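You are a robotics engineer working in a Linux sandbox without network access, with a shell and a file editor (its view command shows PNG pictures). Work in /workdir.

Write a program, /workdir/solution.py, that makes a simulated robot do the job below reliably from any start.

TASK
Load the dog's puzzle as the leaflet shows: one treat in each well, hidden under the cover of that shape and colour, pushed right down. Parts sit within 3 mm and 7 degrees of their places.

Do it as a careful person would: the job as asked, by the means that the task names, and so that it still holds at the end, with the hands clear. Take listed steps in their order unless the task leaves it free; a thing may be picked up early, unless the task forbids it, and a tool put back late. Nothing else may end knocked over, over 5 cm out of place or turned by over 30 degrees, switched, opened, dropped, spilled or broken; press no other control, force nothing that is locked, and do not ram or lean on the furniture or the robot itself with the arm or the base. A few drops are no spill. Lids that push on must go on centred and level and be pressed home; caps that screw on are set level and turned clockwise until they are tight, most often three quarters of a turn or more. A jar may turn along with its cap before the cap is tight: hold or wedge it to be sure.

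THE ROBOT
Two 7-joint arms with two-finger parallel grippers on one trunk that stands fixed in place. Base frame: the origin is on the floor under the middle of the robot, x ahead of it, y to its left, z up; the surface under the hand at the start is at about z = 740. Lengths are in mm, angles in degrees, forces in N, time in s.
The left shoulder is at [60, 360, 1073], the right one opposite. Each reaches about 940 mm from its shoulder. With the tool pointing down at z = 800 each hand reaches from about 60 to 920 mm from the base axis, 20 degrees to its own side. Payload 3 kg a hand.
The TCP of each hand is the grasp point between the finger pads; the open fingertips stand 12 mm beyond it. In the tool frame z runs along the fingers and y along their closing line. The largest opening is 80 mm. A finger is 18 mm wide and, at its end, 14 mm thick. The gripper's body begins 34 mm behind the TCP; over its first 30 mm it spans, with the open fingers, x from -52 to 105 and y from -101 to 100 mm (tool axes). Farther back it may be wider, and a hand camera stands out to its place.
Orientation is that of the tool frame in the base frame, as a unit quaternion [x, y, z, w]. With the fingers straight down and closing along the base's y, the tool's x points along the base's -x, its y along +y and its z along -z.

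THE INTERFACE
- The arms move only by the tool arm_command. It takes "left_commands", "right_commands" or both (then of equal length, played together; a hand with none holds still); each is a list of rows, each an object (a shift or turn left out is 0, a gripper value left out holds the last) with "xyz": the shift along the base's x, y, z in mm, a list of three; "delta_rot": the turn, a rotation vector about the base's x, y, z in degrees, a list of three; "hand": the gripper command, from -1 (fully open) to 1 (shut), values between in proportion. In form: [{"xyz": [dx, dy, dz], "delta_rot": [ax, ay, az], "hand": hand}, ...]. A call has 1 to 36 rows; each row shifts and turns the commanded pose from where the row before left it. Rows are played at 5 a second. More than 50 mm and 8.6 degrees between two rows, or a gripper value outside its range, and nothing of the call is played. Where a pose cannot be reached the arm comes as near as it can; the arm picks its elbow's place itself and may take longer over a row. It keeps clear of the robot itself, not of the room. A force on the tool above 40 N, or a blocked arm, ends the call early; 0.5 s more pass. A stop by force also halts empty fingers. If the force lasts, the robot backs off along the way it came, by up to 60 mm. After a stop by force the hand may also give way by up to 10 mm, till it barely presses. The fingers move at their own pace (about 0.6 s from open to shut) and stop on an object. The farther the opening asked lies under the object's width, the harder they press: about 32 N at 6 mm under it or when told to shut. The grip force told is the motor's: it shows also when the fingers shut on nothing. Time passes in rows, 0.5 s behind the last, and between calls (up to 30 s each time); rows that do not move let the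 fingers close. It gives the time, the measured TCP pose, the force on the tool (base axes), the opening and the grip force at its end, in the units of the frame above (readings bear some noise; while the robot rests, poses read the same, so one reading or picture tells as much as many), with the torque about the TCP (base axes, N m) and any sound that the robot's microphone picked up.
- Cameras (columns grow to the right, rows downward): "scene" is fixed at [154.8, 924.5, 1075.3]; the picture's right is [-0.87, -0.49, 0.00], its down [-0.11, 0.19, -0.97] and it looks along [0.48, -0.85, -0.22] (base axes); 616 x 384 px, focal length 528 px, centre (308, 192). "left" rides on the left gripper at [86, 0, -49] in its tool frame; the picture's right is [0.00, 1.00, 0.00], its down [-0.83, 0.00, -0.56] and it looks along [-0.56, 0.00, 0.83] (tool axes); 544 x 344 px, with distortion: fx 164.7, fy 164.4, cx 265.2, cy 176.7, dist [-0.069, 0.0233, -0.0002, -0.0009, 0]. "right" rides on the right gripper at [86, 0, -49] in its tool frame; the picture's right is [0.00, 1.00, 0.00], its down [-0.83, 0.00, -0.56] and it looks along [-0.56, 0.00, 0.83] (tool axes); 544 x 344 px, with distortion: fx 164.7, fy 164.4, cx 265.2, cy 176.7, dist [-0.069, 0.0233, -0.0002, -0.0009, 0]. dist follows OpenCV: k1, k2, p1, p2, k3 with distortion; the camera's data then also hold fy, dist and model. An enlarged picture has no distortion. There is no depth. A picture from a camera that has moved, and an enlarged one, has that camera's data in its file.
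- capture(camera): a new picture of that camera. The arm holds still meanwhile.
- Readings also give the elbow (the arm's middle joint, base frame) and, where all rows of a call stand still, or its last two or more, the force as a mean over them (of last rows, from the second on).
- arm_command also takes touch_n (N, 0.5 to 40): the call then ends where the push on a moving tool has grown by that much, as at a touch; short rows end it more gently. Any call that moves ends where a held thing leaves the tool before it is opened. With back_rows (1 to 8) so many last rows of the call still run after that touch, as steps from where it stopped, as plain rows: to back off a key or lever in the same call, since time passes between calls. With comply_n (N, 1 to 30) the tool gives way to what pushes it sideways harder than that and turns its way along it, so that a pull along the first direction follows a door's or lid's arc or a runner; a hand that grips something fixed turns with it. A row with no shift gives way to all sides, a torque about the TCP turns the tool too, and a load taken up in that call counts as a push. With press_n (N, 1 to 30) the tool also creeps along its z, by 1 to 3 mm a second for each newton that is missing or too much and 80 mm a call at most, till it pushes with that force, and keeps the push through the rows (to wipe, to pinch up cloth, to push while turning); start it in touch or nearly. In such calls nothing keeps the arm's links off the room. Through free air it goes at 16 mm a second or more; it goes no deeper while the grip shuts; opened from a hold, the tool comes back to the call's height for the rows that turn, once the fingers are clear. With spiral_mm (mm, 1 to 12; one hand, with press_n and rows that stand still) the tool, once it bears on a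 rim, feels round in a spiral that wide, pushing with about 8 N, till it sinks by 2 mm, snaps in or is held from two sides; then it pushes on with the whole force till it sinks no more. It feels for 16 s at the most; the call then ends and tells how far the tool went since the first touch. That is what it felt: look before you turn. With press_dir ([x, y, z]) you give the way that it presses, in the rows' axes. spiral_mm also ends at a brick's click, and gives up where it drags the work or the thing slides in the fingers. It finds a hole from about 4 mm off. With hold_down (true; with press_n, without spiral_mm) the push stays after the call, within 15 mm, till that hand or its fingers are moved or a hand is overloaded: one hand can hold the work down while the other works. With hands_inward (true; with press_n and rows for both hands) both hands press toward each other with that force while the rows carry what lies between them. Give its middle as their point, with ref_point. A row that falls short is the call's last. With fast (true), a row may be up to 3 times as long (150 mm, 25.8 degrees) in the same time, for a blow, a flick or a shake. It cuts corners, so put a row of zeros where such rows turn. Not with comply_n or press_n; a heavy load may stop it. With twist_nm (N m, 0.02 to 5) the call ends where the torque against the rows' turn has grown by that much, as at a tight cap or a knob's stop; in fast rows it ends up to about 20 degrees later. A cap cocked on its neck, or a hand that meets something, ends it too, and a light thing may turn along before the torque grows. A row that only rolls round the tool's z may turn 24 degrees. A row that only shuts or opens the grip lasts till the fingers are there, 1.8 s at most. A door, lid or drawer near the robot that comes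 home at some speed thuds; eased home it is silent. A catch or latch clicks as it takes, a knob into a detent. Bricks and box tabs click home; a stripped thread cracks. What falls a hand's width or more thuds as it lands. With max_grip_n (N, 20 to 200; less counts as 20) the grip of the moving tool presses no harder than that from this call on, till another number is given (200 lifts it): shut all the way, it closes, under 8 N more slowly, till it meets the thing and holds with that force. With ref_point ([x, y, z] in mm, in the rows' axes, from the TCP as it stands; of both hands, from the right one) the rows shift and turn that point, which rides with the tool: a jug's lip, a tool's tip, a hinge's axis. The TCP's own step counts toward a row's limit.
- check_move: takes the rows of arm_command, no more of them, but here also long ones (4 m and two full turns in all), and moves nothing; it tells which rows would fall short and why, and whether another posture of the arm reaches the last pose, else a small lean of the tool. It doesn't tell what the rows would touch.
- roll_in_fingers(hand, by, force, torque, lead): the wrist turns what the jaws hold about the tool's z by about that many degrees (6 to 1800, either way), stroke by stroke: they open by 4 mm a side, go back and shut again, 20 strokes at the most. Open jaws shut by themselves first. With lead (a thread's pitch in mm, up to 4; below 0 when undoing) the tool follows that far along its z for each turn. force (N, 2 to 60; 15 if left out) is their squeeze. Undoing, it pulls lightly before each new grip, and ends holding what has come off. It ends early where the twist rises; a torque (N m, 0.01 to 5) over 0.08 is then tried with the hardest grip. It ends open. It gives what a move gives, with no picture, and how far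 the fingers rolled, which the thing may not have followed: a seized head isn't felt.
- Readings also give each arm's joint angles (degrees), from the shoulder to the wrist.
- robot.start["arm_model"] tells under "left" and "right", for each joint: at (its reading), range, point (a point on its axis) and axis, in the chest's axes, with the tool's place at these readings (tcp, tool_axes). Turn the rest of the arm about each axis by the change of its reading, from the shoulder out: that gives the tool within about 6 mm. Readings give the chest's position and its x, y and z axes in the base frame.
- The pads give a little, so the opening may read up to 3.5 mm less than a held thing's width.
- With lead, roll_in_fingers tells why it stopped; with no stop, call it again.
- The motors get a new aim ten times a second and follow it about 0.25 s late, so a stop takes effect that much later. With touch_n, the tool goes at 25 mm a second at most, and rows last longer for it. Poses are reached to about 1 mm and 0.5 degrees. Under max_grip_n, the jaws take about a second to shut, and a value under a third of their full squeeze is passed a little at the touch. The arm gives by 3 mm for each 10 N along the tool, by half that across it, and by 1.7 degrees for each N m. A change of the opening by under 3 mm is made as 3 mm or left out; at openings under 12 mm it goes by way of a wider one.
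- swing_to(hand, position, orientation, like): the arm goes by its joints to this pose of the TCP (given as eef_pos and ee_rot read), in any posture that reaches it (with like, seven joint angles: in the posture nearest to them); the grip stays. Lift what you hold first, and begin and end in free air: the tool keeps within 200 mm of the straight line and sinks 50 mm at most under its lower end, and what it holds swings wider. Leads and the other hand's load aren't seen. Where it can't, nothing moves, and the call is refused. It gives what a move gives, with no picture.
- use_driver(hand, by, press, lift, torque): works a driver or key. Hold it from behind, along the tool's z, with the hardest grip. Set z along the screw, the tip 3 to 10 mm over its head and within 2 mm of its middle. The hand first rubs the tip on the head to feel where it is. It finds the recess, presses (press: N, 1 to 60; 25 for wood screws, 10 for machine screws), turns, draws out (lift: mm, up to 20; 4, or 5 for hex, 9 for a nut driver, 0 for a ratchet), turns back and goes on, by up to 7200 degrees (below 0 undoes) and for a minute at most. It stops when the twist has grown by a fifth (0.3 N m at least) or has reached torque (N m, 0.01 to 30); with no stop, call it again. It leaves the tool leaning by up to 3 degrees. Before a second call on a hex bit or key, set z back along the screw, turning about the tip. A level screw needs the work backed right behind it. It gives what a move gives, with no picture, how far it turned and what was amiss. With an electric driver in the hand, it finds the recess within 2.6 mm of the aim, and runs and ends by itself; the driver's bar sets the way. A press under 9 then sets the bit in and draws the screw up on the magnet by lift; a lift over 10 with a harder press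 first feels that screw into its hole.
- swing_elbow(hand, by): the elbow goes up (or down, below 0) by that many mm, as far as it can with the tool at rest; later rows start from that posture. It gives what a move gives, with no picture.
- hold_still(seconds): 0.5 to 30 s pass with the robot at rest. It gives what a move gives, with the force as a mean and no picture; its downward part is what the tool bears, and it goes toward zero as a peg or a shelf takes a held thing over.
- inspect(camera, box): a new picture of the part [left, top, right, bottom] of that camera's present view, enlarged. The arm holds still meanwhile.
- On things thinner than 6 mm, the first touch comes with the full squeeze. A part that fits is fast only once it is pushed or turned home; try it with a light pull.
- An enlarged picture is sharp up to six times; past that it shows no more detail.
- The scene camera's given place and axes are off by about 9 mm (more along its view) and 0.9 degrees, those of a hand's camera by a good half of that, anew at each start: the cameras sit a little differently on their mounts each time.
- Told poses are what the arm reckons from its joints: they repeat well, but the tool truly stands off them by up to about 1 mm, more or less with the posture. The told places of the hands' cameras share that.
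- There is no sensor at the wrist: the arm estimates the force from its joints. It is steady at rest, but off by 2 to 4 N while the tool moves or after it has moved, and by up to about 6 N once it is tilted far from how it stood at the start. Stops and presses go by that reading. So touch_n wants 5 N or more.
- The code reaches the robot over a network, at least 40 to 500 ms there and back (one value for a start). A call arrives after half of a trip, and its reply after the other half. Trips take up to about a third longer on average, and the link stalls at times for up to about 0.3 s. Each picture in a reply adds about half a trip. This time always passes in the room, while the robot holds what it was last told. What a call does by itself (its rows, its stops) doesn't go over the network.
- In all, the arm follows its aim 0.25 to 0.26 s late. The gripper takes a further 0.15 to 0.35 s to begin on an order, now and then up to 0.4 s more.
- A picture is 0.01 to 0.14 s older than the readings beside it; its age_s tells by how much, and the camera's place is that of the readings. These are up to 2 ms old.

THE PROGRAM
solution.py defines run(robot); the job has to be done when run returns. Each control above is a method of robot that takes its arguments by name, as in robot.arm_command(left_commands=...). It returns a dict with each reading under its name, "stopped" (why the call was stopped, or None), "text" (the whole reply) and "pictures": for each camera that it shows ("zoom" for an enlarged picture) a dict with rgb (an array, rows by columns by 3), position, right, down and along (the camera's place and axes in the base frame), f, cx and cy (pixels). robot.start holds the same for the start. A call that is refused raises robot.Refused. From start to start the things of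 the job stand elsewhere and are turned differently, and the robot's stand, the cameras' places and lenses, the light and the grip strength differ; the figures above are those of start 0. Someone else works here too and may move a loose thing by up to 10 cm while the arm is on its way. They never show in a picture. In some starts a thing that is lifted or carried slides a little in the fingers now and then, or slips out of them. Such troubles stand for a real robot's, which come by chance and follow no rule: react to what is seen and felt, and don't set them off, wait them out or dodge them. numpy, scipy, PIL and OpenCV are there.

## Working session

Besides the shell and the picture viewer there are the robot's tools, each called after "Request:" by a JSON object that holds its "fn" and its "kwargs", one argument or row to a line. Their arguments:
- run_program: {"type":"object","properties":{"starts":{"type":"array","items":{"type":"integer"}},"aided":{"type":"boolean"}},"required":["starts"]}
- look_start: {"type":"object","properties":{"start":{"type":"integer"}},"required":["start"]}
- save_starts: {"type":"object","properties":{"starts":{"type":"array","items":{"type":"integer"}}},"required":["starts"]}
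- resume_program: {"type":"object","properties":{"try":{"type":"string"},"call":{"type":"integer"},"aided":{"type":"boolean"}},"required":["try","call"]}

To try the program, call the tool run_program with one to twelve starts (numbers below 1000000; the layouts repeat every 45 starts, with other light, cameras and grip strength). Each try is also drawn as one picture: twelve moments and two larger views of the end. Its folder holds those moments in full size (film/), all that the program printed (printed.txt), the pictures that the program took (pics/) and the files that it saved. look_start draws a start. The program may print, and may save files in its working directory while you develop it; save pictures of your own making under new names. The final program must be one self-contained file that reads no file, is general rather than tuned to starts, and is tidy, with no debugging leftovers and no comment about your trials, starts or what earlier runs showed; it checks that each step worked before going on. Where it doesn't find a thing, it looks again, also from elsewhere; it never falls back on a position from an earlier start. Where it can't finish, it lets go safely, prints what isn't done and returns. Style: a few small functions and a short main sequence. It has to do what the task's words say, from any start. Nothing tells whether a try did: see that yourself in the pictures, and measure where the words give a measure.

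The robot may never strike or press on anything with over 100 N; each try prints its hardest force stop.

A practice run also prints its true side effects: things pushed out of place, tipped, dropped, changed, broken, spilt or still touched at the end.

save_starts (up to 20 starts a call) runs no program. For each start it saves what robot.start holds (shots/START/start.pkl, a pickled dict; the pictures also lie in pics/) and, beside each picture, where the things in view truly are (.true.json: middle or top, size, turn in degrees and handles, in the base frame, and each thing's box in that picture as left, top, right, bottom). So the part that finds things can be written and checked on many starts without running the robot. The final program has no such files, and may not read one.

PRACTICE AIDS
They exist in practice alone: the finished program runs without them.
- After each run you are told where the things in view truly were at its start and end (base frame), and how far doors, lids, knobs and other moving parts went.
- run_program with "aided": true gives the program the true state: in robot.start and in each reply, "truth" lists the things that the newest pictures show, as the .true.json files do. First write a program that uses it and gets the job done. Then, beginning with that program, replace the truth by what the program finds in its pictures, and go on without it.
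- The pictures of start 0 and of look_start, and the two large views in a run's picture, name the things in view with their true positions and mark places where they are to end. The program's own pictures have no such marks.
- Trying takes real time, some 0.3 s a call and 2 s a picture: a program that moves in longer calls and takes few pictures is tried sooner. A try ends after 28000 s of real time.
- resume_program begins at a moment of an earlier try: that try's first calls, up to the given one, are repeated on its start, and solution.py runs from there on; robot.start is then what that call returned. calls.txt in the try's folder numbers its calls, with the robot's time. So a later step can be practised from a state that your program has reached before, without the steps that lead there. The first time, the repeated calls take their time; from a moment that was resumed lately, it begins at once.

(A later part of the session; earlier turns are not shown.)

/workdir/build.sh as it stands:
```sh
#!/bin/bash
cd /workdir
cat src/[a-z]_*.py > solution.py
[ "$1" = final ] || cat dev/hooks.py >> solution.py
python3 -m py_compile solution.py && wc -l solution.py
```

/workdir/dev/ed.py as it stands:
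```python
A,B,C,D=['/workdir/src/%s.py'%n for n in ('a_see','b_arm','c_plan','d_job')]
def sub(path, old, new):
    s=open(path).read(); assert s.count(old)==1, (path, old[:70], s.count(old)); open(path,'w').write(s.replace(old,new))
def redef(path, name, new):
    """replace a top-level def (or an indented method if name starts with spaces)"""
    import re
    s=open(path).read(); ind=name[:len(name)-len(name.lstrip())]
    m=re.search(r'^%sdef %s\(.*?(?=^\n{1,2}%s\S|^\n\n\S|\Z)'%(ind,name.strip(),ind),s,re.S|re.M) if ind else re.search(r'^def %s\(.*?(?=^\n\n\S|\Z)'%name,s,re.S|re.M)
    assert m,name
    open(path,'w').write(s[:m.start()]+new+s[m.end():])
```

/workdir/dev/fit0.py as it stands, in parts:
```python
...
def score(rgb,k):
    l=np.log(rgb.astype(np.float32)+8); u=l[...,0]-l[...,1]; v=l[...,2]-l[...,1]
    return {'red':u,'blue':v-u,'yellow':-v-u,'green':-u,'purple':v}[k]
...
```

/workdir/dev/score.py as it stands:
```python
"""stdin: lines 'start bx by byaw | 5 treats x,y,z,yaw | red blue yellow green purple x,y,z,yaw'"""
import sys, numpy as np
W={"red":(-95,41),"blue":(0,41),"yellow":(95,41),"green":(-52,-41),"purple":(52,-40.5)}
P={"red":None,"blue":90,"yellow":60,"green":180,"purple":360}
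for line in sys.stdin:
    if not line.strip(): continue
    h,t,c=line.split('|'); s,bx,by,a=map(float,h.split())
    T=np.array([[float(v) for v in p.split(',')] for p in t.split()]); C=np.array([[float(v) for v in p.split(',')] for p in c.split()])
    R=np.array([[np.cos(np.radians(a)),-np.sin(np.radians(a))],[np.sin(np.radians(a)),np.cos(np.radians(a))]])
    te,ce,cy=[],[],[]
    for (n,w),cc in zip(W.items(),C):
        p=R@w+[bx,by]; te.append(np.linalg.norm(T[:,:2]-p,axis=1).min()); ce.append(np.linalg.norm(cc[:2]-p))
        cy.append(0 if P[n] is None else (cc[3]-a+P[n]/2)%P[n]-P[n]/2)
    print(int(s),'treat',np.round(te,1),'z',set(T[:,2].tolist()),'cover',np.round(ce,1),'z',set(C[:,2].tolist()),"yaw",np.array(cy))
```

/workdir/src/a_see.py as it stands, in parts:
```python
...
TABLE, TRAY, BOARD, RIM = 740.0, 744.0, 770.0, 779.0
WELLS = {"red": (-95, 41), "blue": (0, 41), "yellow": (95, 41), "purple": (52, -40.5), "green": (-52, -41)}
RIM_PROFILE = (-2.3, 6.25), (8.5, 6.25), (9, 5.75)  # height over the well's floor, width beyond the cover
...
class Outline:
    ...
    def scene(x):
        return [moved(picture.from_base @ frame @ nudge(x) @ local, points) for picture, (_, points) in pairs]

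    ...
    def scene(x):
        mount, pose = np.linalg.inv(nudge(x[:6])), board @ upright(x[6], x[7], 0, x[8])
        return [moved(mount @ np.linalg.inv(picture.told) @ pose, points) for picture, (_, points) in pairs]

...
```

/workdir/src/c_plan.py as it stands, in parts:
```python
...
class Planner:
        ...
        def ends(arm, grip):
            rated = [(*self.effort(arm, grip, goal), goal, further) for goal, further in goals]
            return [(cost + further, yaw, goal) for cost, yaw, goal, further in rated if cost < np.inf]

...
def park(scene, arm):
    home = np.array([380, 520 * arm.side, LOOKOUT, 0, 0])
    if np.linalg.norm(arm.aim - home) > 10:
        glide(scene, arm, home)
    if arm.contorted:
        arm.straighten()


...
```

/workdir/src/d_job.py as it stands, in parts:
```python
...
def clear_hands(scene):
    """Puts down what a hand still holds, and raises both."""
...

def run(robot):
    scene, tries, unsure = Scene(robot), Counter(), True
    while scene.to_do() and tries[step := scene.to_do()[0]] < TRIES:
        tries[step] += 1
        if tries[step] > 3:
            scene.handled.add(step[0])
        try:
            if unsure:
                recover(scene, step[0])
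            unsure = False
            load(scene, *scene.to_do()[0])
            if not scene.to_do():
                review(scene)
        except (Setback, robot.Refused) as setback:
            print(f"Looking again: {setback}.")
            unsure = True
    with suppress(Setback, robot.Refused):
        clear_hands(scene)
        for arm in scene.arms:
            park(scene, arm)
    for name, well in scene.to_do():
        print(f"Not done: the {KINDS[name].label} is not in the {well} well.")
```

```bash
cd /workdir && python3 dev/score.py <<'E'
35 556 24 151 | 454,35,779 532,84,779 537,-11,779 622,35,779 | 620,-57,789,-22 538,-11,789,151 455,36,789,91 622,35,789,-29 532,85,789,151
36 658 130 32 | 636,66,779 557,113,779 724,123,779 638,164,779 719,214,779 | 556,113,789,105 638,164,789,-58 718,213,789,-28 637,67,789,32 725,122,789,32
37 558 130 4 | 509,85,779 461,164,779 613,93,779 555,170,779 650,177,779 | 460,165,789,-114 555,171,789,-177 651,176,789,124 509,85,789,-176 613,93,789,3
39 601 35 -165 | 520,-28,779 611,-3,779 540,62,779 703,21,779 640,89,779 | 703,21,789,136 612,-2,789,-75 520,-27,789,-165 641,89,789,-165 541,61,789,-165
4 671 195 177 | 724,235,779 | 764,151,789,-75 669,154,789,88 574,159,789,-2 725,235,789,0 621,238,789,177
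30 579 229 8 | 636,196,779 480,256,779 533,180,779 573,268,779 668,281,779 | 480,256,789,-138 574,268,789,-82 669,282,789,-52 534,180,789,-172 635,196,789,8
E
for s in 4 36 ; do echo == $s; grep -h "calibrate\|sits\|SETBACK\|^load\|fallen" runs/036_start$s/log.txt | tr '\n' ';' | sed 's/;load/\nload/g; s/   */ /g' | cut -c1-330; echo; done; python3 dev/t_bias.py | head -3;  for r in 036; do echo $r slides $(cat runs/${r}_*/log.txt | grep -c '^slide') press10 $(cat runs/${r}_*/log.txt | grep -c "'press_n': 10") push $(cat runs/${r}_*/log.txt | grep -c "^push_home") p22 $(cat runs/${r}_*/log.txt | grep -c "'press_n': 22"); done; grep -h "calibrate" runs/036_start{35,37,39,30}/log.txt
```

```text
35 treat [93.   1.2  1.3  0.7  2. ] z {779.0} cover [1.2 2.1 2.7 0.7 1.9] z {789.0} yaw [0. 0. 0. 0. 0.]
36 treat [1.9 1.9 2.4 1.7 0.5] z {779.0} cover [1.5 1.9 2.4 1.5 1.9] z {789.0} yaw [0. 0. 0. 0. 0.]
37 treat [0.7 0.9 0.5 0.5 0.4] z {779.0} cover [0.8 0.2 1.9 0.5 0.4] z {789.0} yaw [ 0. -1.  0.  0. -1.]
39 treat [1.1 1.7 1.2 1.1 1.4] z {779.0} cover [1.1 2.6 2.2 1.  0.8] z {789.0} yaw [0. 0. 0. 0. 0.]
4 treat [ 94.7  97.9 168.2   2.1 102.9] z {779.0} cover [1.9 0.2 0.  1.8 0.3] z {789.0} yaw [0. 1. 1. 3. 0.]
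30 treat [0.9 1.6 1.9 1.2 0.2] z {779.0} cover [0.9 1.7 1.8 1.4 1.1] z {789.0} yaw [0. 0. 0. 0. 0.]
== 4
calibrate [ 1.1 1.7 13. ] [672.5 195.4 770. 177. 0. ] 0.8970840480274442;calibrate [ 7.1 4.4 -2.3] [670.4 196.1 770. 177.6 0. ] 0.9525
load ('treat', 'red'); sits [-0.2 -0.4 0. ] 1 True
load ('treat', 'blue'); sits [ 0.4 -0.1 -0.2] 1 True
load ('treat', 'yellow'); sits [ 0.1 0.7 -0.1] 1 True
load ('treat', 'purple'); sits [-0.7 -0.2 -0.2] 1 True
load ('treat', 'green'); sits [-0.7 0.3 0.5] 1 True
load ('red', 'red')
load ('red', 'red'); sits [-0. -0.6 0.8] 2.8 True
load ('blue', 'blue')
load ('blue', 'blue'); sits [ 0.3 -0.4 -0.4] 2.8 True
load ('yellow', 'yellow'); sits [-0.2 0.8 -0.1] 2.8 True
load ('purple', 'purple'); sits [-0.8 -0.4 -0.9] 2.8 True
load ('green', 'green');SETBACK the green cover slipped out of the fingers pic 62; fallen green [664. -57. 759. 0. 0.] -> [664.2 -58. 757.8 3.8 1.4] match 0.69 pics [64, 65, 66, 67]; sits [ 0.2 -0.4 0.1] 5 True; sits None 5 False; sits [-1.8 1.2 0. ] 5 True; sits [-0.7 0.2 0.5] 2.2 True; sits [ 0. -0.1 -0. ] 5 True; sits [ 0.8 -
load ('green', 'green'); sits [-1. -0.1 -0.3] 2.8 True; sits [ 0.3 -0.5 0.1] 5 True; sits [0.1 0.2 0. ] 5 True; sits None 5 False; sits [-1.6 1. 0. ] 5 True; sits [-0.1 -0.1 -0.1] 5 True; sits [ 0.7 -0. -0.3] 5 True;

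== 36
calibrate [2.9 4.6 0.1] [659.1 129.2 770. 31.7 0. ] 0.9566666666666668;calibrate [-1.1 1.5 6.5] [659.2 127.7 770. 31.9 0. ] 0.9015151515151515
load ('treat', 'red'); sits [ 0.3 -0.7 -0.9] 1 True
load ('treat', 'blue'); sits [ 0.6 -0. -0. ] 1 True
load ('treat', 'yellow'); sits [-1.2 -0.1 1. ] 1 False; sits [-1.2 -0.1 1. ] 5 True; sits [0.3 0. 0.3] 1.2 True
load ('treat', 'purple'); sits [-0.2 0.6 -0.1] 1 True
load ('treat', 'green'); sits [-0.2 -0.8 -0.5] 1 True
load ('red', 'red'); sits [ 0.1 -0.3 -1.4] 2.8 True
load ('blue', 'blue'); sits [0.7 0.1 0. ] 2.8 True
load ('yellow', 'yellow'); sits [ 0.2 -0.2 0.2] 2.8 True
load ('purple', 'purple'); sits [-0.2 0.8 0.1] 2.8 True
load ('green', 'green'); sits [-0.4 -0.4 0.3] 2.8 True; sits None 5 False; sits [0.6 0.7 0.1] 5 True; sits [0.5 0.4 0.1] 5 True; sits [-0.1 -0.8 -0. ] 5 True; sits [-0.1 -0.5 0.1] 5 True; sits [1. 0. 0.1] 5 True;

60 rms diff 0.307679486912382 mean (-0.07-0.01666666666666667j)
tool [0.03+0.08j 0.16-0.02j] rms 0.2604022078862138
tool+const [ 0.04-0.02j  0.16-0.01j -0.11-0.04j] rms 0.25242059646676945
036 slides 2 press10 1 push 30 p22 0
calibrate [ 1.8 -2.2 -2. ] [556.5  24.2 770.  150.8   0. ] 0.9141666666666666
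calibrate [-5.6  1.7  6.9] [556.8  25.3 770.  150.7   0. ] 0.9312080536912751
calibrate [-0.3 -1.3  1.3] [557.7 129.1 770.    3.7   0. ] 0.9150000000000001
calibrate [-1.6  1.9 12.4] [557.7 129.5 770.    4.    0. ] 0.948203842940685
calibrate [-2.4 -1.1 -6.9] [ 601.9   35.4  770.  -165.     0. ] 0.9350000000000002
calibrate [ 0.3 -0.2  4. ] [ 600.6   37.   770.  -164.9    0. ] 0.9306020066889632
calibrate [  2.    2.4 -10.8] [577.4 230.1 770.    8.9   0. ] 0.8958333333333335
calibrate [-1.8  2.9  3.9] [580.4 228.5 770.    7.6   0. ] 0.9408333333333334
```

View /workdir/runs/036_start4/film.png

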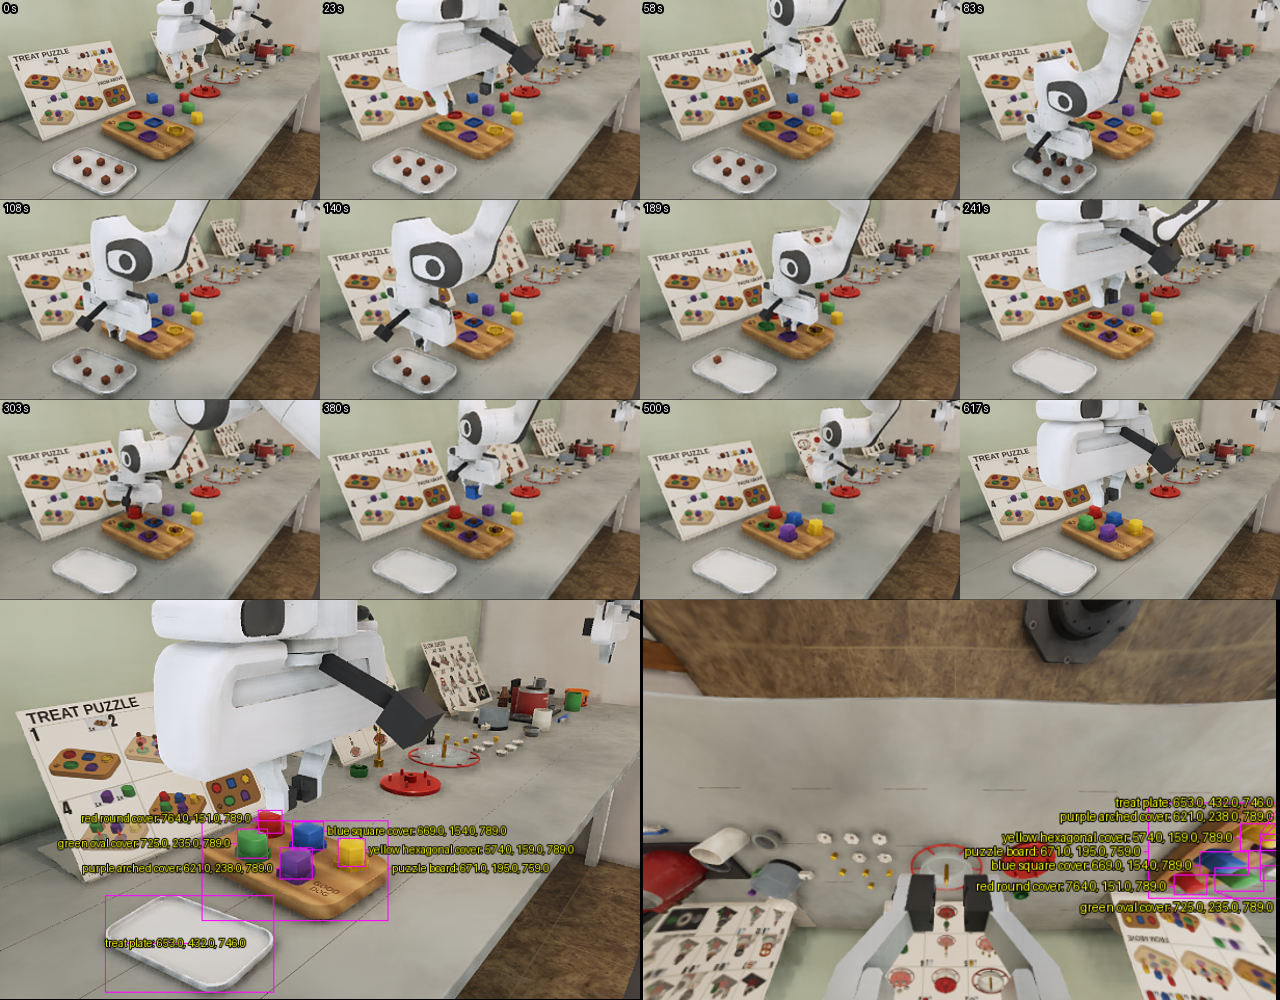

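```bash
cd /workdir && cat > /tmp/ends.txt <<'E'
0 612 217 162 | 508,208,779 690,150,779 575,272,779 600,179,779 674,241,779 | 690,149,789,7 600,179,789,72 511,208,789,42 675,240,789,162 577,272,789,162
18 630 51 28 | 604,-9,779 611,87,779 695,39,779 526,42,779 695,132,779 | 527,42,789,94 611,88,789,118 694,132,789,-92 604,-10,789,-152 695,40,789,28
19 669 101 -85 | 622,149,779 718,11,779 633,46,779 708,106,779 699,199,779 | 700,200,789,166 709,104,789,95 717,10,789,-145 623,149,789,-84 633,47,789,-85
22 631 56 3 | 580,11,779 684,18,779 724,100,779 533,92,779 628,97,779 | 534,91,789,148 629,96,789,-177 724,100,789,63 581,12,789,3 685,17,789,3
24 628 171 -97 | 656,72,779 679,261,779 581,126,779 668,166,779 593,228,779 | 680,261,789,127 669,166,789,83 656,72,789,-37 594,228,789,83 581,125,789,-97
25 548 127 -171 | 592,177,779 460,74,779 491,160,779 553,88,779 648,102,779 | 648,101,789,-80 554,87,789,8 459,73,789,-171 593,175,789,9 491,160,789,-171
26 567 212 9 | 523,162,779 625,181,779 654,266,779 467,236,779 560,252,779 | 467,236,789,62 561,252,789,8 655,266,789,70 523,162,789,-171 625,179,789,9
27 494 -11 -174 | 497,-51,779 593,-41,779 438,24,779 541,36,779 | 593,-41,789,-83 498,-51,789,-83 405,-62,789,67 540,36,789,-174 438,24,789,-173
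28 654 186 -80 | 603,230,779 621,128,779 709,99,779 693,193,779 677,286,779 | 677,286,789,134 694,193,789,-80 710,99,789,-20 603,230,789,100 622,128,789,-80
29 475 157 -14 | 577,174,779 392,220,779 415,128,779 485,196,779 516,105,779 | 393,219,789,79 485,195,789,-13 577,174,789,166 414,128,789,-14 516,105,789,-14
32 461 197 83 | 496,141,779 509,243,779 | 409,109,789,80 422,203,789,172 434,296,789,82 496,140,789,82 509,243,789,83
33 603 188 -86 | 557,237,779 566,133,779 | 637,285,789,136 643,191,789,-175 650,96,789,155 558,237,789,95 566,133,789,-86
35 556 24 151 | 454,35,779 532,84,779 537,-11,779 622,35,779 | 620,-57,789,-22 538,-11,789,151 455,36,789,91 622,35,789,-29 532,85,789,151
36 658 130 32 | 636,66,779 557,113,779 724,123,779 638,164,779 719,214,779 | 556,113,789,105 638,164,789,-58 718,213,789,-28 637,67,789,32 725,122,789,32
37 558 130 4 | 509,85,779 461,164,779 613,93,779 555,170,779 650,177,779 | 460,165,789,-114 555,171,789,-177 651,176,789,124 509,85,789,-176 613,93,789,3
39 601 35 -165 | 520,-28,779 611,-3,779 540,62,779 703,21,779 640,89,779 | 703,21,789,136 612,-2,789,-75 520,-27,789,-165 641,89,789,-165 541,61,789,-165
4 671 195 177 | 724,235,779 | 764,151,789,-75 669,154,789,88 574,159,789,-2 725,235,789,0 621,238,789,177
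30 579 229 8 | 636,196,779 480,256,779 533,180,779 573,268,779 668,281,779 | 480,256,789,-138 574,268,789,-82 669,282,789,-52 534,180,789,-172 635,196,789,8
E
python3 - <<'E'
import numpy as np
np.set_printoptions(suppress=True,precision=2,linewidth=200)
L=[];TT=[]
for line in open('/tmp/ends.txt'):
    h,t,c=line.split('|'); s,bx,by,a=map(float,h.split())
    f=lambda t:np.array([(complex(*map(float,p.split(',')[:2]))-complex(bx,by))/np.exp(1j*np.radians(a)) for p in t.split()])
    L.append(f(c));TT.append(f(t))
L=np.array(L);W=L.mean(0);print(W,'cover max',abs(L-W).max(0))
for t in TT:
    print(np.round([abs(W-x).min() for x in t],1),end=' ')
print();print([np.round(np.mean([x for t in TT for x in t if abs(x-w)<9]),2) for w in W])
E
```

```text
[-94.98+40.26j   0.12+40.13j  94.96+39.85j -51.94-41.8j   51.62-41.11j] cover max [1.53 1.94 1.92 1.43 1.52]
[1.4 0.6 0.6 0.5 0.4] [1.3 0.6 0.1 1.2 1.2] [0.8 1.5 0.5 1.9 1.8] [1.4 0.8 0.8 1.3 1.4] [0.1 0.8 1.2 0.2 0.4] [1.  1.3 0.6 1.3 0.1] [1.  1.6 0.6 0.9 0.9] [1.1 0.4 0.6 0.3] [0.8 1.5 0.8 0.6 0.5] [1.3 1.1 1.1 0.2 0.9] [0.7 0.9] [0.7 0.8] [0.4 1.6 0.6 0.5] [1.  1.2 0.7 1.2 1.6] [0.3 0.7 0.8 0.3 0.6] [0.4 0.8 0.8 0.3 0.4] [1.4] [0.6 0.7 0.5 0.9 0.9] 
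[np.complex128(-95.08+40.06j), np.complex128(-0.04+39.95j), np.complex128(95.07+39.88j), np.complex128(-51.84-42.11j), np.complex128(51.68-41.02j)]
```

```bash
cd /workdir && python3 - <<'E'
import sys; sys.path.insert(0,'dev')
from ed import *
sub(A,'WELLS = {"red": (-95, 41), "blue": (0, 41), "yellow": (95, 41), "purple": (52, -40.5), "green": (-52, -41)}','WELLS = {"red": (-95, 40), "blue": (0, 40), "yellow": (95, 40), "purple": (52, -41), "green": (-52, -42)}')
sub('/workdir/dev/score.py','W={"red":(-95,41),"blue":(0,41),"yellow":(95,41),"green":(-52,-41),"purple":(52,-40.5)}','W={"red":(-95,40),"blue":(0,40),"yellow":(95,40),"green":(-52,-42),"purple":(52,-41)}')
sub(D,"""    with suppress(Setback, robot.Refused):
        clear_hands(scene)
        for arm in scene.arms:
            park(scene, arm)
""","""    withdraw(scene, robot)
""")
sub(D,"""def run(robot):
""","""def withdraw(scene, robot):
    \"\"\"Leaves both hands empty and clear of the table.\"\"\"
    for _ in range(3):
        with suppress(Setback, robot.Refused):
            clear_hands(scene)
            for arm in scene.arms:
                park(scene, arm)
            return


def run(robot):
""")
E
./build.sh
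```

```text
1362 solution.py
```

Request:
{"fn": "run_program", "kwargs": {
  "starts": [46,50,54,59,66,75,76,79,83]
}}

```text
start 46: the program ran to its end; ended at 829 s after 435 calls; force stops 0; side effects: none; picture: runs/037_start46/film.png
truly, at the start (base frame, mm): puzzle board middle [688.0, 156.0, 759.0], turned -1.0 degrees; dog treat middle [662.0, 395.0, 753.0], turned -97.0 degrees; red round cover middle [834.0, -194.0, 759.0], turned -139.0 degrees; dog treat middle [664.0, 344.0, 753.0], turned -94.0 degrees; blue square cover middle [854.0, -27.0, 759.0], turned 88.0 degrees; dog treat middle [727.0, 398.0, 753.0], turned -80.0 degrees; yellow hexagonal cover middle [613.0, -51.0, 759.0], turned 82.0 degrees; dog treat middle [729.0, 346.0, 753.0], turned -86.0 degrees; green oval cover middle [626.0, -187.0, 759.0], turned -121.0 degrees; dog treat middle [793.0, 375.0, 753.0], turned -97.0 degrees; purple arched cover middle [699.0, -35.0, 759.0], turned -154.0 degrees; feeder cover middle [720.0, -355.0, 754.0], turned -90.0 degrees; treat plate middle [728.0, 372.0, 746.0], turned -88.0 degrees; ant moat middle [865.0, -345.0, 753.0], turned -90.0 degrees; nectar dish middle [740.0, -580.0, 774.0], turned -90.0 degrees; hanger rod middle [865.0, -440.0, 795.0], turned 90.0 degrees
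truly, at the end (base frame, mm): puzzle board middle [688.0, 156.0, 759.0], turned -1.0 degrees; dog treat middle [635.0, 115.0, 779.0], turned -90.0 degrees; red round cover middle [593.0, 198.0, 789.0], turned -147.0 degrees; blue square cover middle [689.0, 195.0, 789.0], turned 90.0 degrees; dog treat middle [739.0, 115.0, 779.0], turned -91.0 degrees; yellow hexagonal cover middle [784.0, 195.0, 789.0], turned 59.0 degrees; green oval cover middle [636.0, 115.0, 789.0], turned 179.0 degrees; purple arched cover middle [739.0, 115.0, 789.0], turned -1.0 degrees
Looking again: the treat is not where it was.
Looking again: the red cover slipped out of the fingers.
Looking again: the purple cover slipped out of the fingers.

start 50: the program ran to its end; ended at 512 s after 279 calls; force stops 1, the hardest at 40 N; side effects: none; picture: runs/037_start50/film.png
truly, at the start (base frame, mm): puzzle board middle [664.0, 169.0, 759.0], turned -8.0 degrees; dog treat middle [629.0, 452.0, 753.0], turned -102.0 degrees; red round cover middle [576.0, -224.0, 759.0], turned 163.0 degrees; dog treat middle [627.0, 400.0, 753.0], turned -98.0 degrees; blue square cover middle [752.0, -70.0, 759.0], turned 104.0 degrees; dog treat middle [694.0, 450.0, 753.0], turned -84.0 degrees; yellow hexagonal cover middle [681.0, -55.0, 759.0], turned -30.0 degrees; dog treat middle [692.0, 398.0, 753.0], turned -90.0 degrees; green oval cover middle [435.0, -100.0, 759.0], turned 82.0 degrees; dog treat middle [758.0, 422.0, 753.0], turned -101.0 degrees; purple arched cover middle [816.0, 12.0, 759.0], turned -168.0 degrees; feeder cover middle [670.0, -355.0, 754.0], turned -90.0 degrees; treat plate middle [693.0, 424.0, 746.0], turned -92.0 degrees; ant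 moat middle [815.0, -345.0, 753.0], turned -90.0 degrees; puzzle leaflet middle [976.0, 247.0, 873.0], turned -89.0 degrees
truly, at the end (base frame, mm): puzzle board middle [664.0, 169.0, 759.0], turned -8.0 degrees; dog treat middle [606.0, 135.0, 779.0], turned -98.0 degrees; red round cover middle [575.0, 221.0, 789.0], turned 160.0 degrees; dog treat middle [576.0, 222.0, 779.0], turned -99.0 degrees; blue square cover middle [669.0, 208.0, 789.0], turned 82.0 degrees; dog treat middle [710.0, 121.0, 779.0], turned -99.0 degrees; yellow hexagonal cover middle [764.0, 196.0, 789.0], turned -8.0 degrees; dog treat middle [669.0, 209.0, 779.0], turned -98.0 degrees; green oval cover middle [607.0, 134.0, 789.0], turned 172.0 degrees; dog treat middle [764.0, 194.0, 779.0], turned -98.0 degrees; purple arched cover middle [710.0, 122.0, 789.0], turned -8.0 degrees; nectar dish middle [690.0, -580.0, 774.0], turned -90.0 degrees; treat plate middle [693.0, 424.0, 746.0], turned -92.0 degrees; feeder cover middle [670.0, -355.0, 754.0], turned -90.0 degrees

start 54: the program ran to its end; ended at 614 s after 378 calls; force stops 0; side effects: none; picture: runs/037_start54/film.png
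truly, at the start (base frame, mm): puzzle board middle [572.0, 262.0, 759.0], turned -5.0 degrees; dog treat middle [586.0, 518.0, 753.0], turned -76.0 degrees; red round cover middle [739.0, -61.0, 759.0], turned 168.0 degrees; dog treat middle [606.0, 470.0, 753.0], turned -73.0 degrees; blue square cover middle [862.0, 51.0, 759.0], turned 143.0 degrees; dog treat middle [645.0, 544.0, 753.0], turned -59.0 degrees; yellow hexagonal cover middle [642.0, 84.0, 759.0], turned -161.0 degrees; dog treat middle [666.0, 497.0, 753.0], turned -64.0 degrees; green oval cover middle [663.0, -38.0, 759.0], turned -148.0 degrees; dog treat middle [715.0, 547.0, 753.0], turned -76.0 degrees; purple arched cover middle [763.0, 99.0, 759.0], turned -112.0 degrees; feeder cover middle [720.0, -255.0, 754.0], turned -90.0 degrees; ant moat middle [865.0, -245.0, 753.0], turned -90.0 degrees; hanger rod middle [865.0, -340.0, 795.0], turned 90.0 degrees; treat plate middle [656.0, 520.0, 746.0], turned -66.0 degrees; nectar dish middle [740.0, -480.0, 774.0], turned -90.0 degrees
truly, at the end (base frame, mm): puzzle board middle [572.0, 262.0, 759.0], turned -5.0 degrees; dog treat middle [670.0, 293.0, 779.0], turned -95.0 degrees; red round cover middle [482.0, 311.0, 789.0], turned 138.0 degrees; dog treat middle [482.0, 310.0, 779.0], turned -95.0 degrees; blue square cover middle [577.0, 301.0, 789.0], turned 175.0 degrees; dog treat middle [621.0, 216.0, 779.0], turned -95.0 degrees; yellow hexagonal cover middle [670.0, 293.0, 789.0], turned 175.0 degrees; dog treat middle [576.0, 302.0, 779.0], turned -95.0 degrees; green oval cover middle [518.0, 225.0, 789.0], turned 175.0 degrees; dog treat middle [517.0, 226.0, 779.0], turned -95.0 degrees; purple arched cover middle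 [620.0, 216.0, 789.0], turned -5.0 degrees; treat plate middle [656.0, 520.0, 746.0], turned -66.0 degrees; feeder flower middle [635.0, -715.0, 746.0], turned -67.0 degrees
Looking again: the red cover clings to a finger.

start 59: the program ran to its end; ended at 611 s after 307 calls; force stops 1, the hardest at 40 N; side effects: none; picture: runs/037_start59/film.png
truly, at the start (base frame, mm): puzzle board middle [564.0, 192.0, 759.0], turned 36.0 degrees; dog treat middle [556.0, 490.0, 753.0], turned -85.0 degrees; red round cover middle [688.0, -167.0, 759.0], turned 99.0 degrees; dog treat middle [570.0, 440.0, 753.0], turned -81.0 degrees; blue square cover middle [846.0, -82.0, 759.0], turned -47.0 degrees; dog treat middle [619.0, 507.0, 753.0], turned -68.0 degrees; yellow hexagonal cover middle [517.0, -44.0, 759.0], turned -91.0 degrees; dog treat middle [632.0, 457.0, 753.0], turned -73.0 degrees; green oval cover middle [389.0, -80.0, 759.0], turned -126.0 degrees; dog treat middle [688.0, 498.0, 753.0], turned -85.0 degrees; purple arched cover middle [652.0, -66.0, 759.0], turned -47.0 degrees; feeder cover middle [620.0, -305.0, 754.0], turned -90.0 degrees; ant moat middle [765.0, -295.0, 753.0], turned -90.0 degrees; puzzle leaflet middle [876.0, 208.0, 873.0], turned -88.0 degrees; hanger rod middle [765.0, -390.0, 795.0], turned 90.0 degrees; treat plate middle [626.0, 482.0, 746.0], turned -75.0 degrees
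truly, at the end (base frame, mm): puzzle board middle [564.0, 192.0, 759.0], turned 36.0 degrees; dog treat middle [618.0, 280.0, 779.0], turned -54.0 degrees; red round cover middle [463.0, 170.0, 789.0], turned 100.0 degrees; dog treat middle [463.0, 170.0, 779.0], turned -54.0 degrees; blue square cover middle [541.0, 224.0, 789.0], turned -54.0 degrees; dog treat middle [546.0, 128.0, 779.0], turned -54.0 degrees; yellow hexagonal cover middle [618.0, 280.0, 789.0], turned -85.0 degrees; dog treat middle [541.0, 224.0, 779.0], turned -54.0 degrees; green oval cover middle [546.0, 128.0, 789.0], turned -144.0 degrees; dog treat middle [629.0, 189.0, 779.0], turned -54.0 degrees; purple arched cover middle [629.0, 189.0, 789.0], turned 36.0 degrees; treat plate middle [626.0, 482.0, 746.0], turned -75.0 degrees; nectar dish middle [640.0, -530.0, 774.0], turned -90.0 degrees; feeder flower middle [605.0, -695.0, 746.0], turned -21.0 degrees; feeder flower middle [535.0, -765.0, 746.0], turned -67.0 degrees; feeder cover middle [620.0, -305.0, 754.0], turned -90.0 degrees
Looking again: the red cover is not where it was.

start 66: the program ran to its end; ended at 512 s after 313 calls; force stops 0; side effects: none; picture: runs/037_start66/film.png
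truly, at the start (base frame, mm): puzzle board middle [667.0, 238.0, 759.0], turned 68.0 degrees; dog treat middle [663.0, 550.0, 753.0], turned -101.0 degrees; red round cover middle [739.0, -70.0, 759.0], turned 46.0 degrees; dog treat middle [662.0, 498.0, 753.0], turned -97.0 degrees; blue square cover middle [829.0, 16.0, 759.0], turned -42.0 degrees; dog treat middle [728.0, 549.0, 753.0], turned -84.0 degrees; yellow hexagonal cover middle [537.0, 18.0, 759.0], turned 174.0 degrees; dog treat middle [727.0, 497.0, 753.0], turned -89.0 degrees; green oval cover middle [641.0, -102.0, 759.0], turned 38.0 degrees; dog treat middle [793.0, 522.0, 753.0], turned -101.0 degrees; purple arched cover middle [748.0, 13.0, 759.0], turned -166.0 degrees; feeder cover middle [720.0, -255.0, 754.0], turned -90.0 degrees; ant moat middle [865.0, -245.0, 753.0], turned -90.0 degrees; hanger rod middle [865.0, -340.0, 795.0], turned 90.0 degrees; nectar dish middle [740.0, -480.0, 774.0], turned -90.0 degrees; treat plate middle [728.0, 523.0, 746.0], turned -91.0 degrees
truly, at the end (base frame, mm): puzzle board middle [667.0, 238.0, 759.0], turned 68.0 degrees; dog treat middle [666.0, 341.0, 779.0], turned -112.0 degrees; red round cover middle [595.0, 165.0, 789.0], turned 60.0 degrees; dog treat middle [593.0, 165.0, 779.0], turned -112.0 degrees; blue square cover middle [631.0, 253.0, 789.0], turned -22.0 degrees; dog treat middle [686.0, 175.0, 779.0], turned -112.0 degrees; yellow hexagonal cover middle [666.0, 340.0, 789.0], turned -172.0 degrees; dog treat middle [630.0, 253.0, 779.0], turned -112.0 degrees; green oval cover middle [687.0, 174.0, 789.0], turned 68.0 degrees; dog treat middle [724.0, 271.0, 779.0], turned -112.0 degrees; purple arched cover middle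 [726.0, 271.0, 789.0], turned 68.0 degrees; feeder flower middle [635.0, -715.0, 746.0], turned -67.0 degrees

start 75: the program ran to its end; ended at 484 s after 298 calls; force stops 0; side effects: none; picture: runs/037_start75/film.png
truly, at the start (base frame, mm): puzzle board middle [579.0, 229.0, 759.0], turned 8.0 degrees; dog treat middle [499.0, 473.0, 753.0], turned -73.0 degrees; red round cover middle [705.0, -54.0, 759.0], turned -137.0 degrees; dog treat middle [522.0, 427.0, 753.0], turned -70.0 degrees; blue square cover middle [909.0, 93.0, 759.0], turned -84.0 degrees; dog treat middle [557.0, 503.0, 753.0], turned -56.0 degrees; yellow hexagonal cover middle [566.0, 44.0, 759.0], turned -64.0 degrees; dog treat middle [580.0, 456.0, 753.0], turned -61.0 degrees; green oval cover middle [545.0, -80.0, 759.0], turned 129.0 degrees; dog treat middle [627.0, 509.0, 753.0], turned -73.0 degrees; purple arched cover middle [680.0, 43.0, 759.0], turned -57.0 degrees; feeder cover middle [620.0, -205.0, 754.0], turned -90.0 degrees; treat plate middle [568.0, 479.0, 746.0], turned -63.0 degrees; hanger rod middle [765.0, -290.0, 795.0], turned 90.0 degrees; ant moat middle [765.0, -195.0, 753.0], turned -90.0 degrees; nectar dish middle [640.0, -430.0, 774.0], turned -90.0 degrees
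truly, at the end (base frame, mm): puzzle board middle [579.0, 229.0, 759.0], turned 8.0 degrees; dog treat middle [636.0, 195.0, 779.0], turned -82.0 degrees; red round cover middle [479.0, 256.0, 789.0], turned -127.0 degrees; dog treat middle [480.0, 257.0, 779.0], turned -82.0 degrees; blue square cover middle [574.0, 268.0, 789.0], turned -82.0 degrees; dog treat middle [533.0, 181.0, 779.0], turned -82.0 degrees; yellow hexagonal cover middle [669.0, 281.0, 789.0], turned -52.0 degrees; dog treat middle [574.0, 269.0, 779.0], turned -83.0 degrees; green oval cover middle [534.0, 180.0, 789.0], turned -172.0 degrees; dog treat middle [667.0, 282.0, 779.0], turned -82.0 degrees; purple arched cover middle [637.0, 196.0, 789.0], turned 8.0 degrees; treat plate middle [568.0, 479.0, 746.0], turned -63.0 degrees; feeder flower middle [535.0, -665.0, 746.0], turned -67.0 degrees; feeder flower middle [605.0, -595.0, 746.0], turned -21.0 degrees; feeder flower middle [535.0, -735.0, 746.0], turned -44.0 degrees; nectar dish middle [640.0, -430.0, 774.0], turned -90.0 degrees

start 76: the program ran to its end; ended at 556 s after 356 calls; force stops 0; side effects: none; picture: runs/037_start76/film.png
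truly, at the start (base frame, mm): puzzle board middle [499.0, 216.0, 759.0], turned -176.0 degrees; dog treat middle [542.0, 449.0, 753.0], turned -92.0 degrees; red round cover middle [770.0, 0.0, 759.0], turned -97.0 degrees; dog treat middle [549.0, 397.0, 753.0], turned -89.0 degrees; blue square cover middle [873.0, -39.0, 759.0], turned 144.0 degrees; dog treat middle [607.0, 457.0, 753.0], turned -75.0 degrees; yellow hexagonal cover middle [672.0, -104.0, 759.0], turned -25.0 degrees; dog treat middle [614.0, 406.0, 753.0], turned -80.0 degrees; green oval cover middle [578.0, -130.0, 759.0], turned -166.0 degrees; dog treat middle [675.0, 440.0, 753.0], turned -92.0 degrees; purple arched cover middle [623.0, 60.0, 759.0], turned -107.0 degrees; feeder cover middle [670.0, -305.0, 754.0], turned -90.0 degrees; treat plate middle [610.0, 432.0, 746.0], turned -82.0 degrees; ant moat middle [815.0, -295.0, 753.0], turned -90.0 degrees; hanger rod middle [815.0, -390.0, 795.0], turned 90.0 degrees; nectar dish middle [690.0, -530.0, 774.0], turned -90.0 degrees
truly, at the end (base frame, mm): puzzle board middle [499.0, 216.0, 759.0], turned -176.0 degrees; red round cover middle [597.0, 183.0, 789.0], turned -103.0 degrees; blue square cover middle [503.0, 177.0, 789.0], turned -175.0 degrees; yellow hexagonal cover middle [408.0, 170.0, 789.0], turned 4.0 degrees; green oval cover middle [548.0, 262.0, 789.0], turned -176.0 degrees; dog treat middle [548.0, 263.0, 779.0], turned -86.0 degrees; purple arched cover middle [445.0, 253.0, 789.0], turned -176.0 degrees; treat plate middle [610.0, 432.0, 746.0], turned -82.0 degrees; nectar dish middle [690.0, -530.0, 774.0], turned -90.0 degrees; feeder flower middle [585.0, -765.0, 746.0], turned -67.0 degrees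; feeder flower middle [655.0, -695.0, 746.0], turned -21.0 degrees
Looking again: the treat slipped out of the fingers.
Looking again: the green cover is not where it was.

start 79: the program ran to its end; ended at 583 s after 320 calls; force stops 0; side effects: none; picture: runs/037_start79/film.png
truly, at the start (base frame, mm): puzzle board middle [584.0, 185.0, 759.0], turned -139.0 degrees; dog treat middle [523.0, 472.0, 753.0], turned -100.0 degrees; red round cover middle [767.0, -145.0, 759.0], turned -10.0 degrees; dog treat middle [524.0, 420.0, 753.0], turned -96.0 degrees; blue square cover middle [875.0, -23.0, 759.0], turned 61.0 degrees; dog treat middle [588.0, 473.0, 753.0], turned -82.0 degrees; yellow hexagonal cover middle [449.0, -104.0, 759.0], turned -62.0 degrees; dog treat middle [589.0, 421.0, 753.0], turned -88.0 degrees; green oval cover middle [534.0, -110.0, 759.0], turned -46.0 degrees; dog treat middle [653.0, 447.0, 753.0], turned -99.0 degrees; purple arched cover middle [664.0, -81.0, 759.0], turned 60.0 degrees; feeder cover middle [620.0, -305.0, 754.0], turned -90.0 degrees; ant moat middle [765.0, -295.0, 753.0], turned -90.0 degrees; hanger rod middle [765.0, -390.0, 795.0], turned 90.0 degrees; treat plate middle [588.0, 447.0, 746.0], turned -90.0 degrees; nectar dish middle [640.0, -530.0, 774.0], turned -90.0 degrees
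truly, at the end (base frame, mm): puzzle board middle [584.0, 185.0, 759.0], turned -139.0 degrees; dog treat middle [518.0, 181.0, 779.0], turned -139.0 degrees; red round cover middle [682.0, 218.0, 789.0], turned 0.0 degrees; dog treat middle [611.0, 154.0, 779.0], turned -50.0 degrees; blue square cover middle [611.0, 155.0, 789.0], turned 42.0 degrees; dog treat middle [596.0, 251.0, 779.0], turned -49.0 degrees; yellow hexagonal cover middle [540.0, 91.0, 789.0], turned -79.0 degrees; dog treat middle [683.0, 217.0, 779.0], turned -49.0 degrees; green oval cover middle [597.0, 251.0, 789.0], turned -139.0 degrees; dog treat middle [540.0, 91.0, 779.0], turned -140.0 degrees; purple arched cover middle [519.0, 181.0, 789.0], turned -139.0 degrees; treat plate middle [588.0, 447.0, 746.0], turned -90.0 degrees; nectar dish middle [640.0, -530.0, 774.0], turned -90.0 degrees; feeder flower middle [605.0, -695.0, 746.0], turned -21.0 degrees; feeder flower middle [535.0, -765.0, 746.0], turned -67.0 degrees; feeder cover middle [620.0, -305.0, 754.0], turned -90.0 degrees
Looking again: the red cover is not where it was.

start 83: the program ran to its end; ended at 527 s after 286 calls; force stops 0; side effects: none; picture: runs/037_start83/film.png
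truly, at the start (base frame, mm): puzzle board middle [592.0, 99.0, 759.0], turned -11.0 degrees; dog treat middle [673.0, 400.0, 753.0], turned -89.0 degrees; red round cover middle [894.0, -287.0, 759.0], turned -94.0 degrees; dog treat middle [683.0, 349.0, 753.0], turned -85.0 degrees; blue square cover middle [785.0, -67.0, 759.0], turned -49.0 degrees; dog treat middle [737.0, 412.0, 753.0], turned -72.0 degrees; yellow hexagonal cover middle [713.0, -68.0, 759.0], turned 101.0 degrees; dog treat middle [747.0, 361.0, 753.0], turned -77.0 degrees; green oval cover middle [647.0, -249.0, 759.0], turned 128.0 degrees; dog treat middle [805.0, 399.0, 753.0], turned -89.0 degrees; purple arched cover middle [700.0, -145.0, 759.0], turned -54.0 degrees; feeder cover middle [720.0, -405.0, 754.0], turned -90.0 degrees; treat plate middle [742.0, 387.0, 746.0], turned -79.0 degrees; ant moat middle [865.0, -395.0, 753.0], turned -90.0 degrees; hanger rod middle [865.0, -490.0, 795.0], turned 90.0 degrees
truly, at the end (base frame, mm): puzzle board middle [592.0, 99.0, 759.0], turned -11.0 degrees; dog treat middle [693.0, 119.0, 779.0], turned -101.0 degrees; red round cover middle [507.0, 157.0, 789.0], turned -67.0 degrees; dog treat middle [508.0, 157.0, 779.0], turned -102.0 degrees; blue square cover middle [600.0, 139.0, 789.0], turned -11.0 degrees; dog treat middle [635.0, 49.0, 779.0], turned -101.0 degrees; yellow hexagonal cover middle [693.0, 119.0, 789.0], turned 109.0 degrees; dog treat middle [600.0, 138.0, 779.0], turned -101.0 degrees; green oval cover middle [533.0, 69.0, 789.0], turned 169.0 degrees; dog treat middle [533.0, 69.0, 779.0], turned -101.0 degrees; purple arched cover middle [635.0, 48.0, 789.0], turned -12.0 degrees
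```

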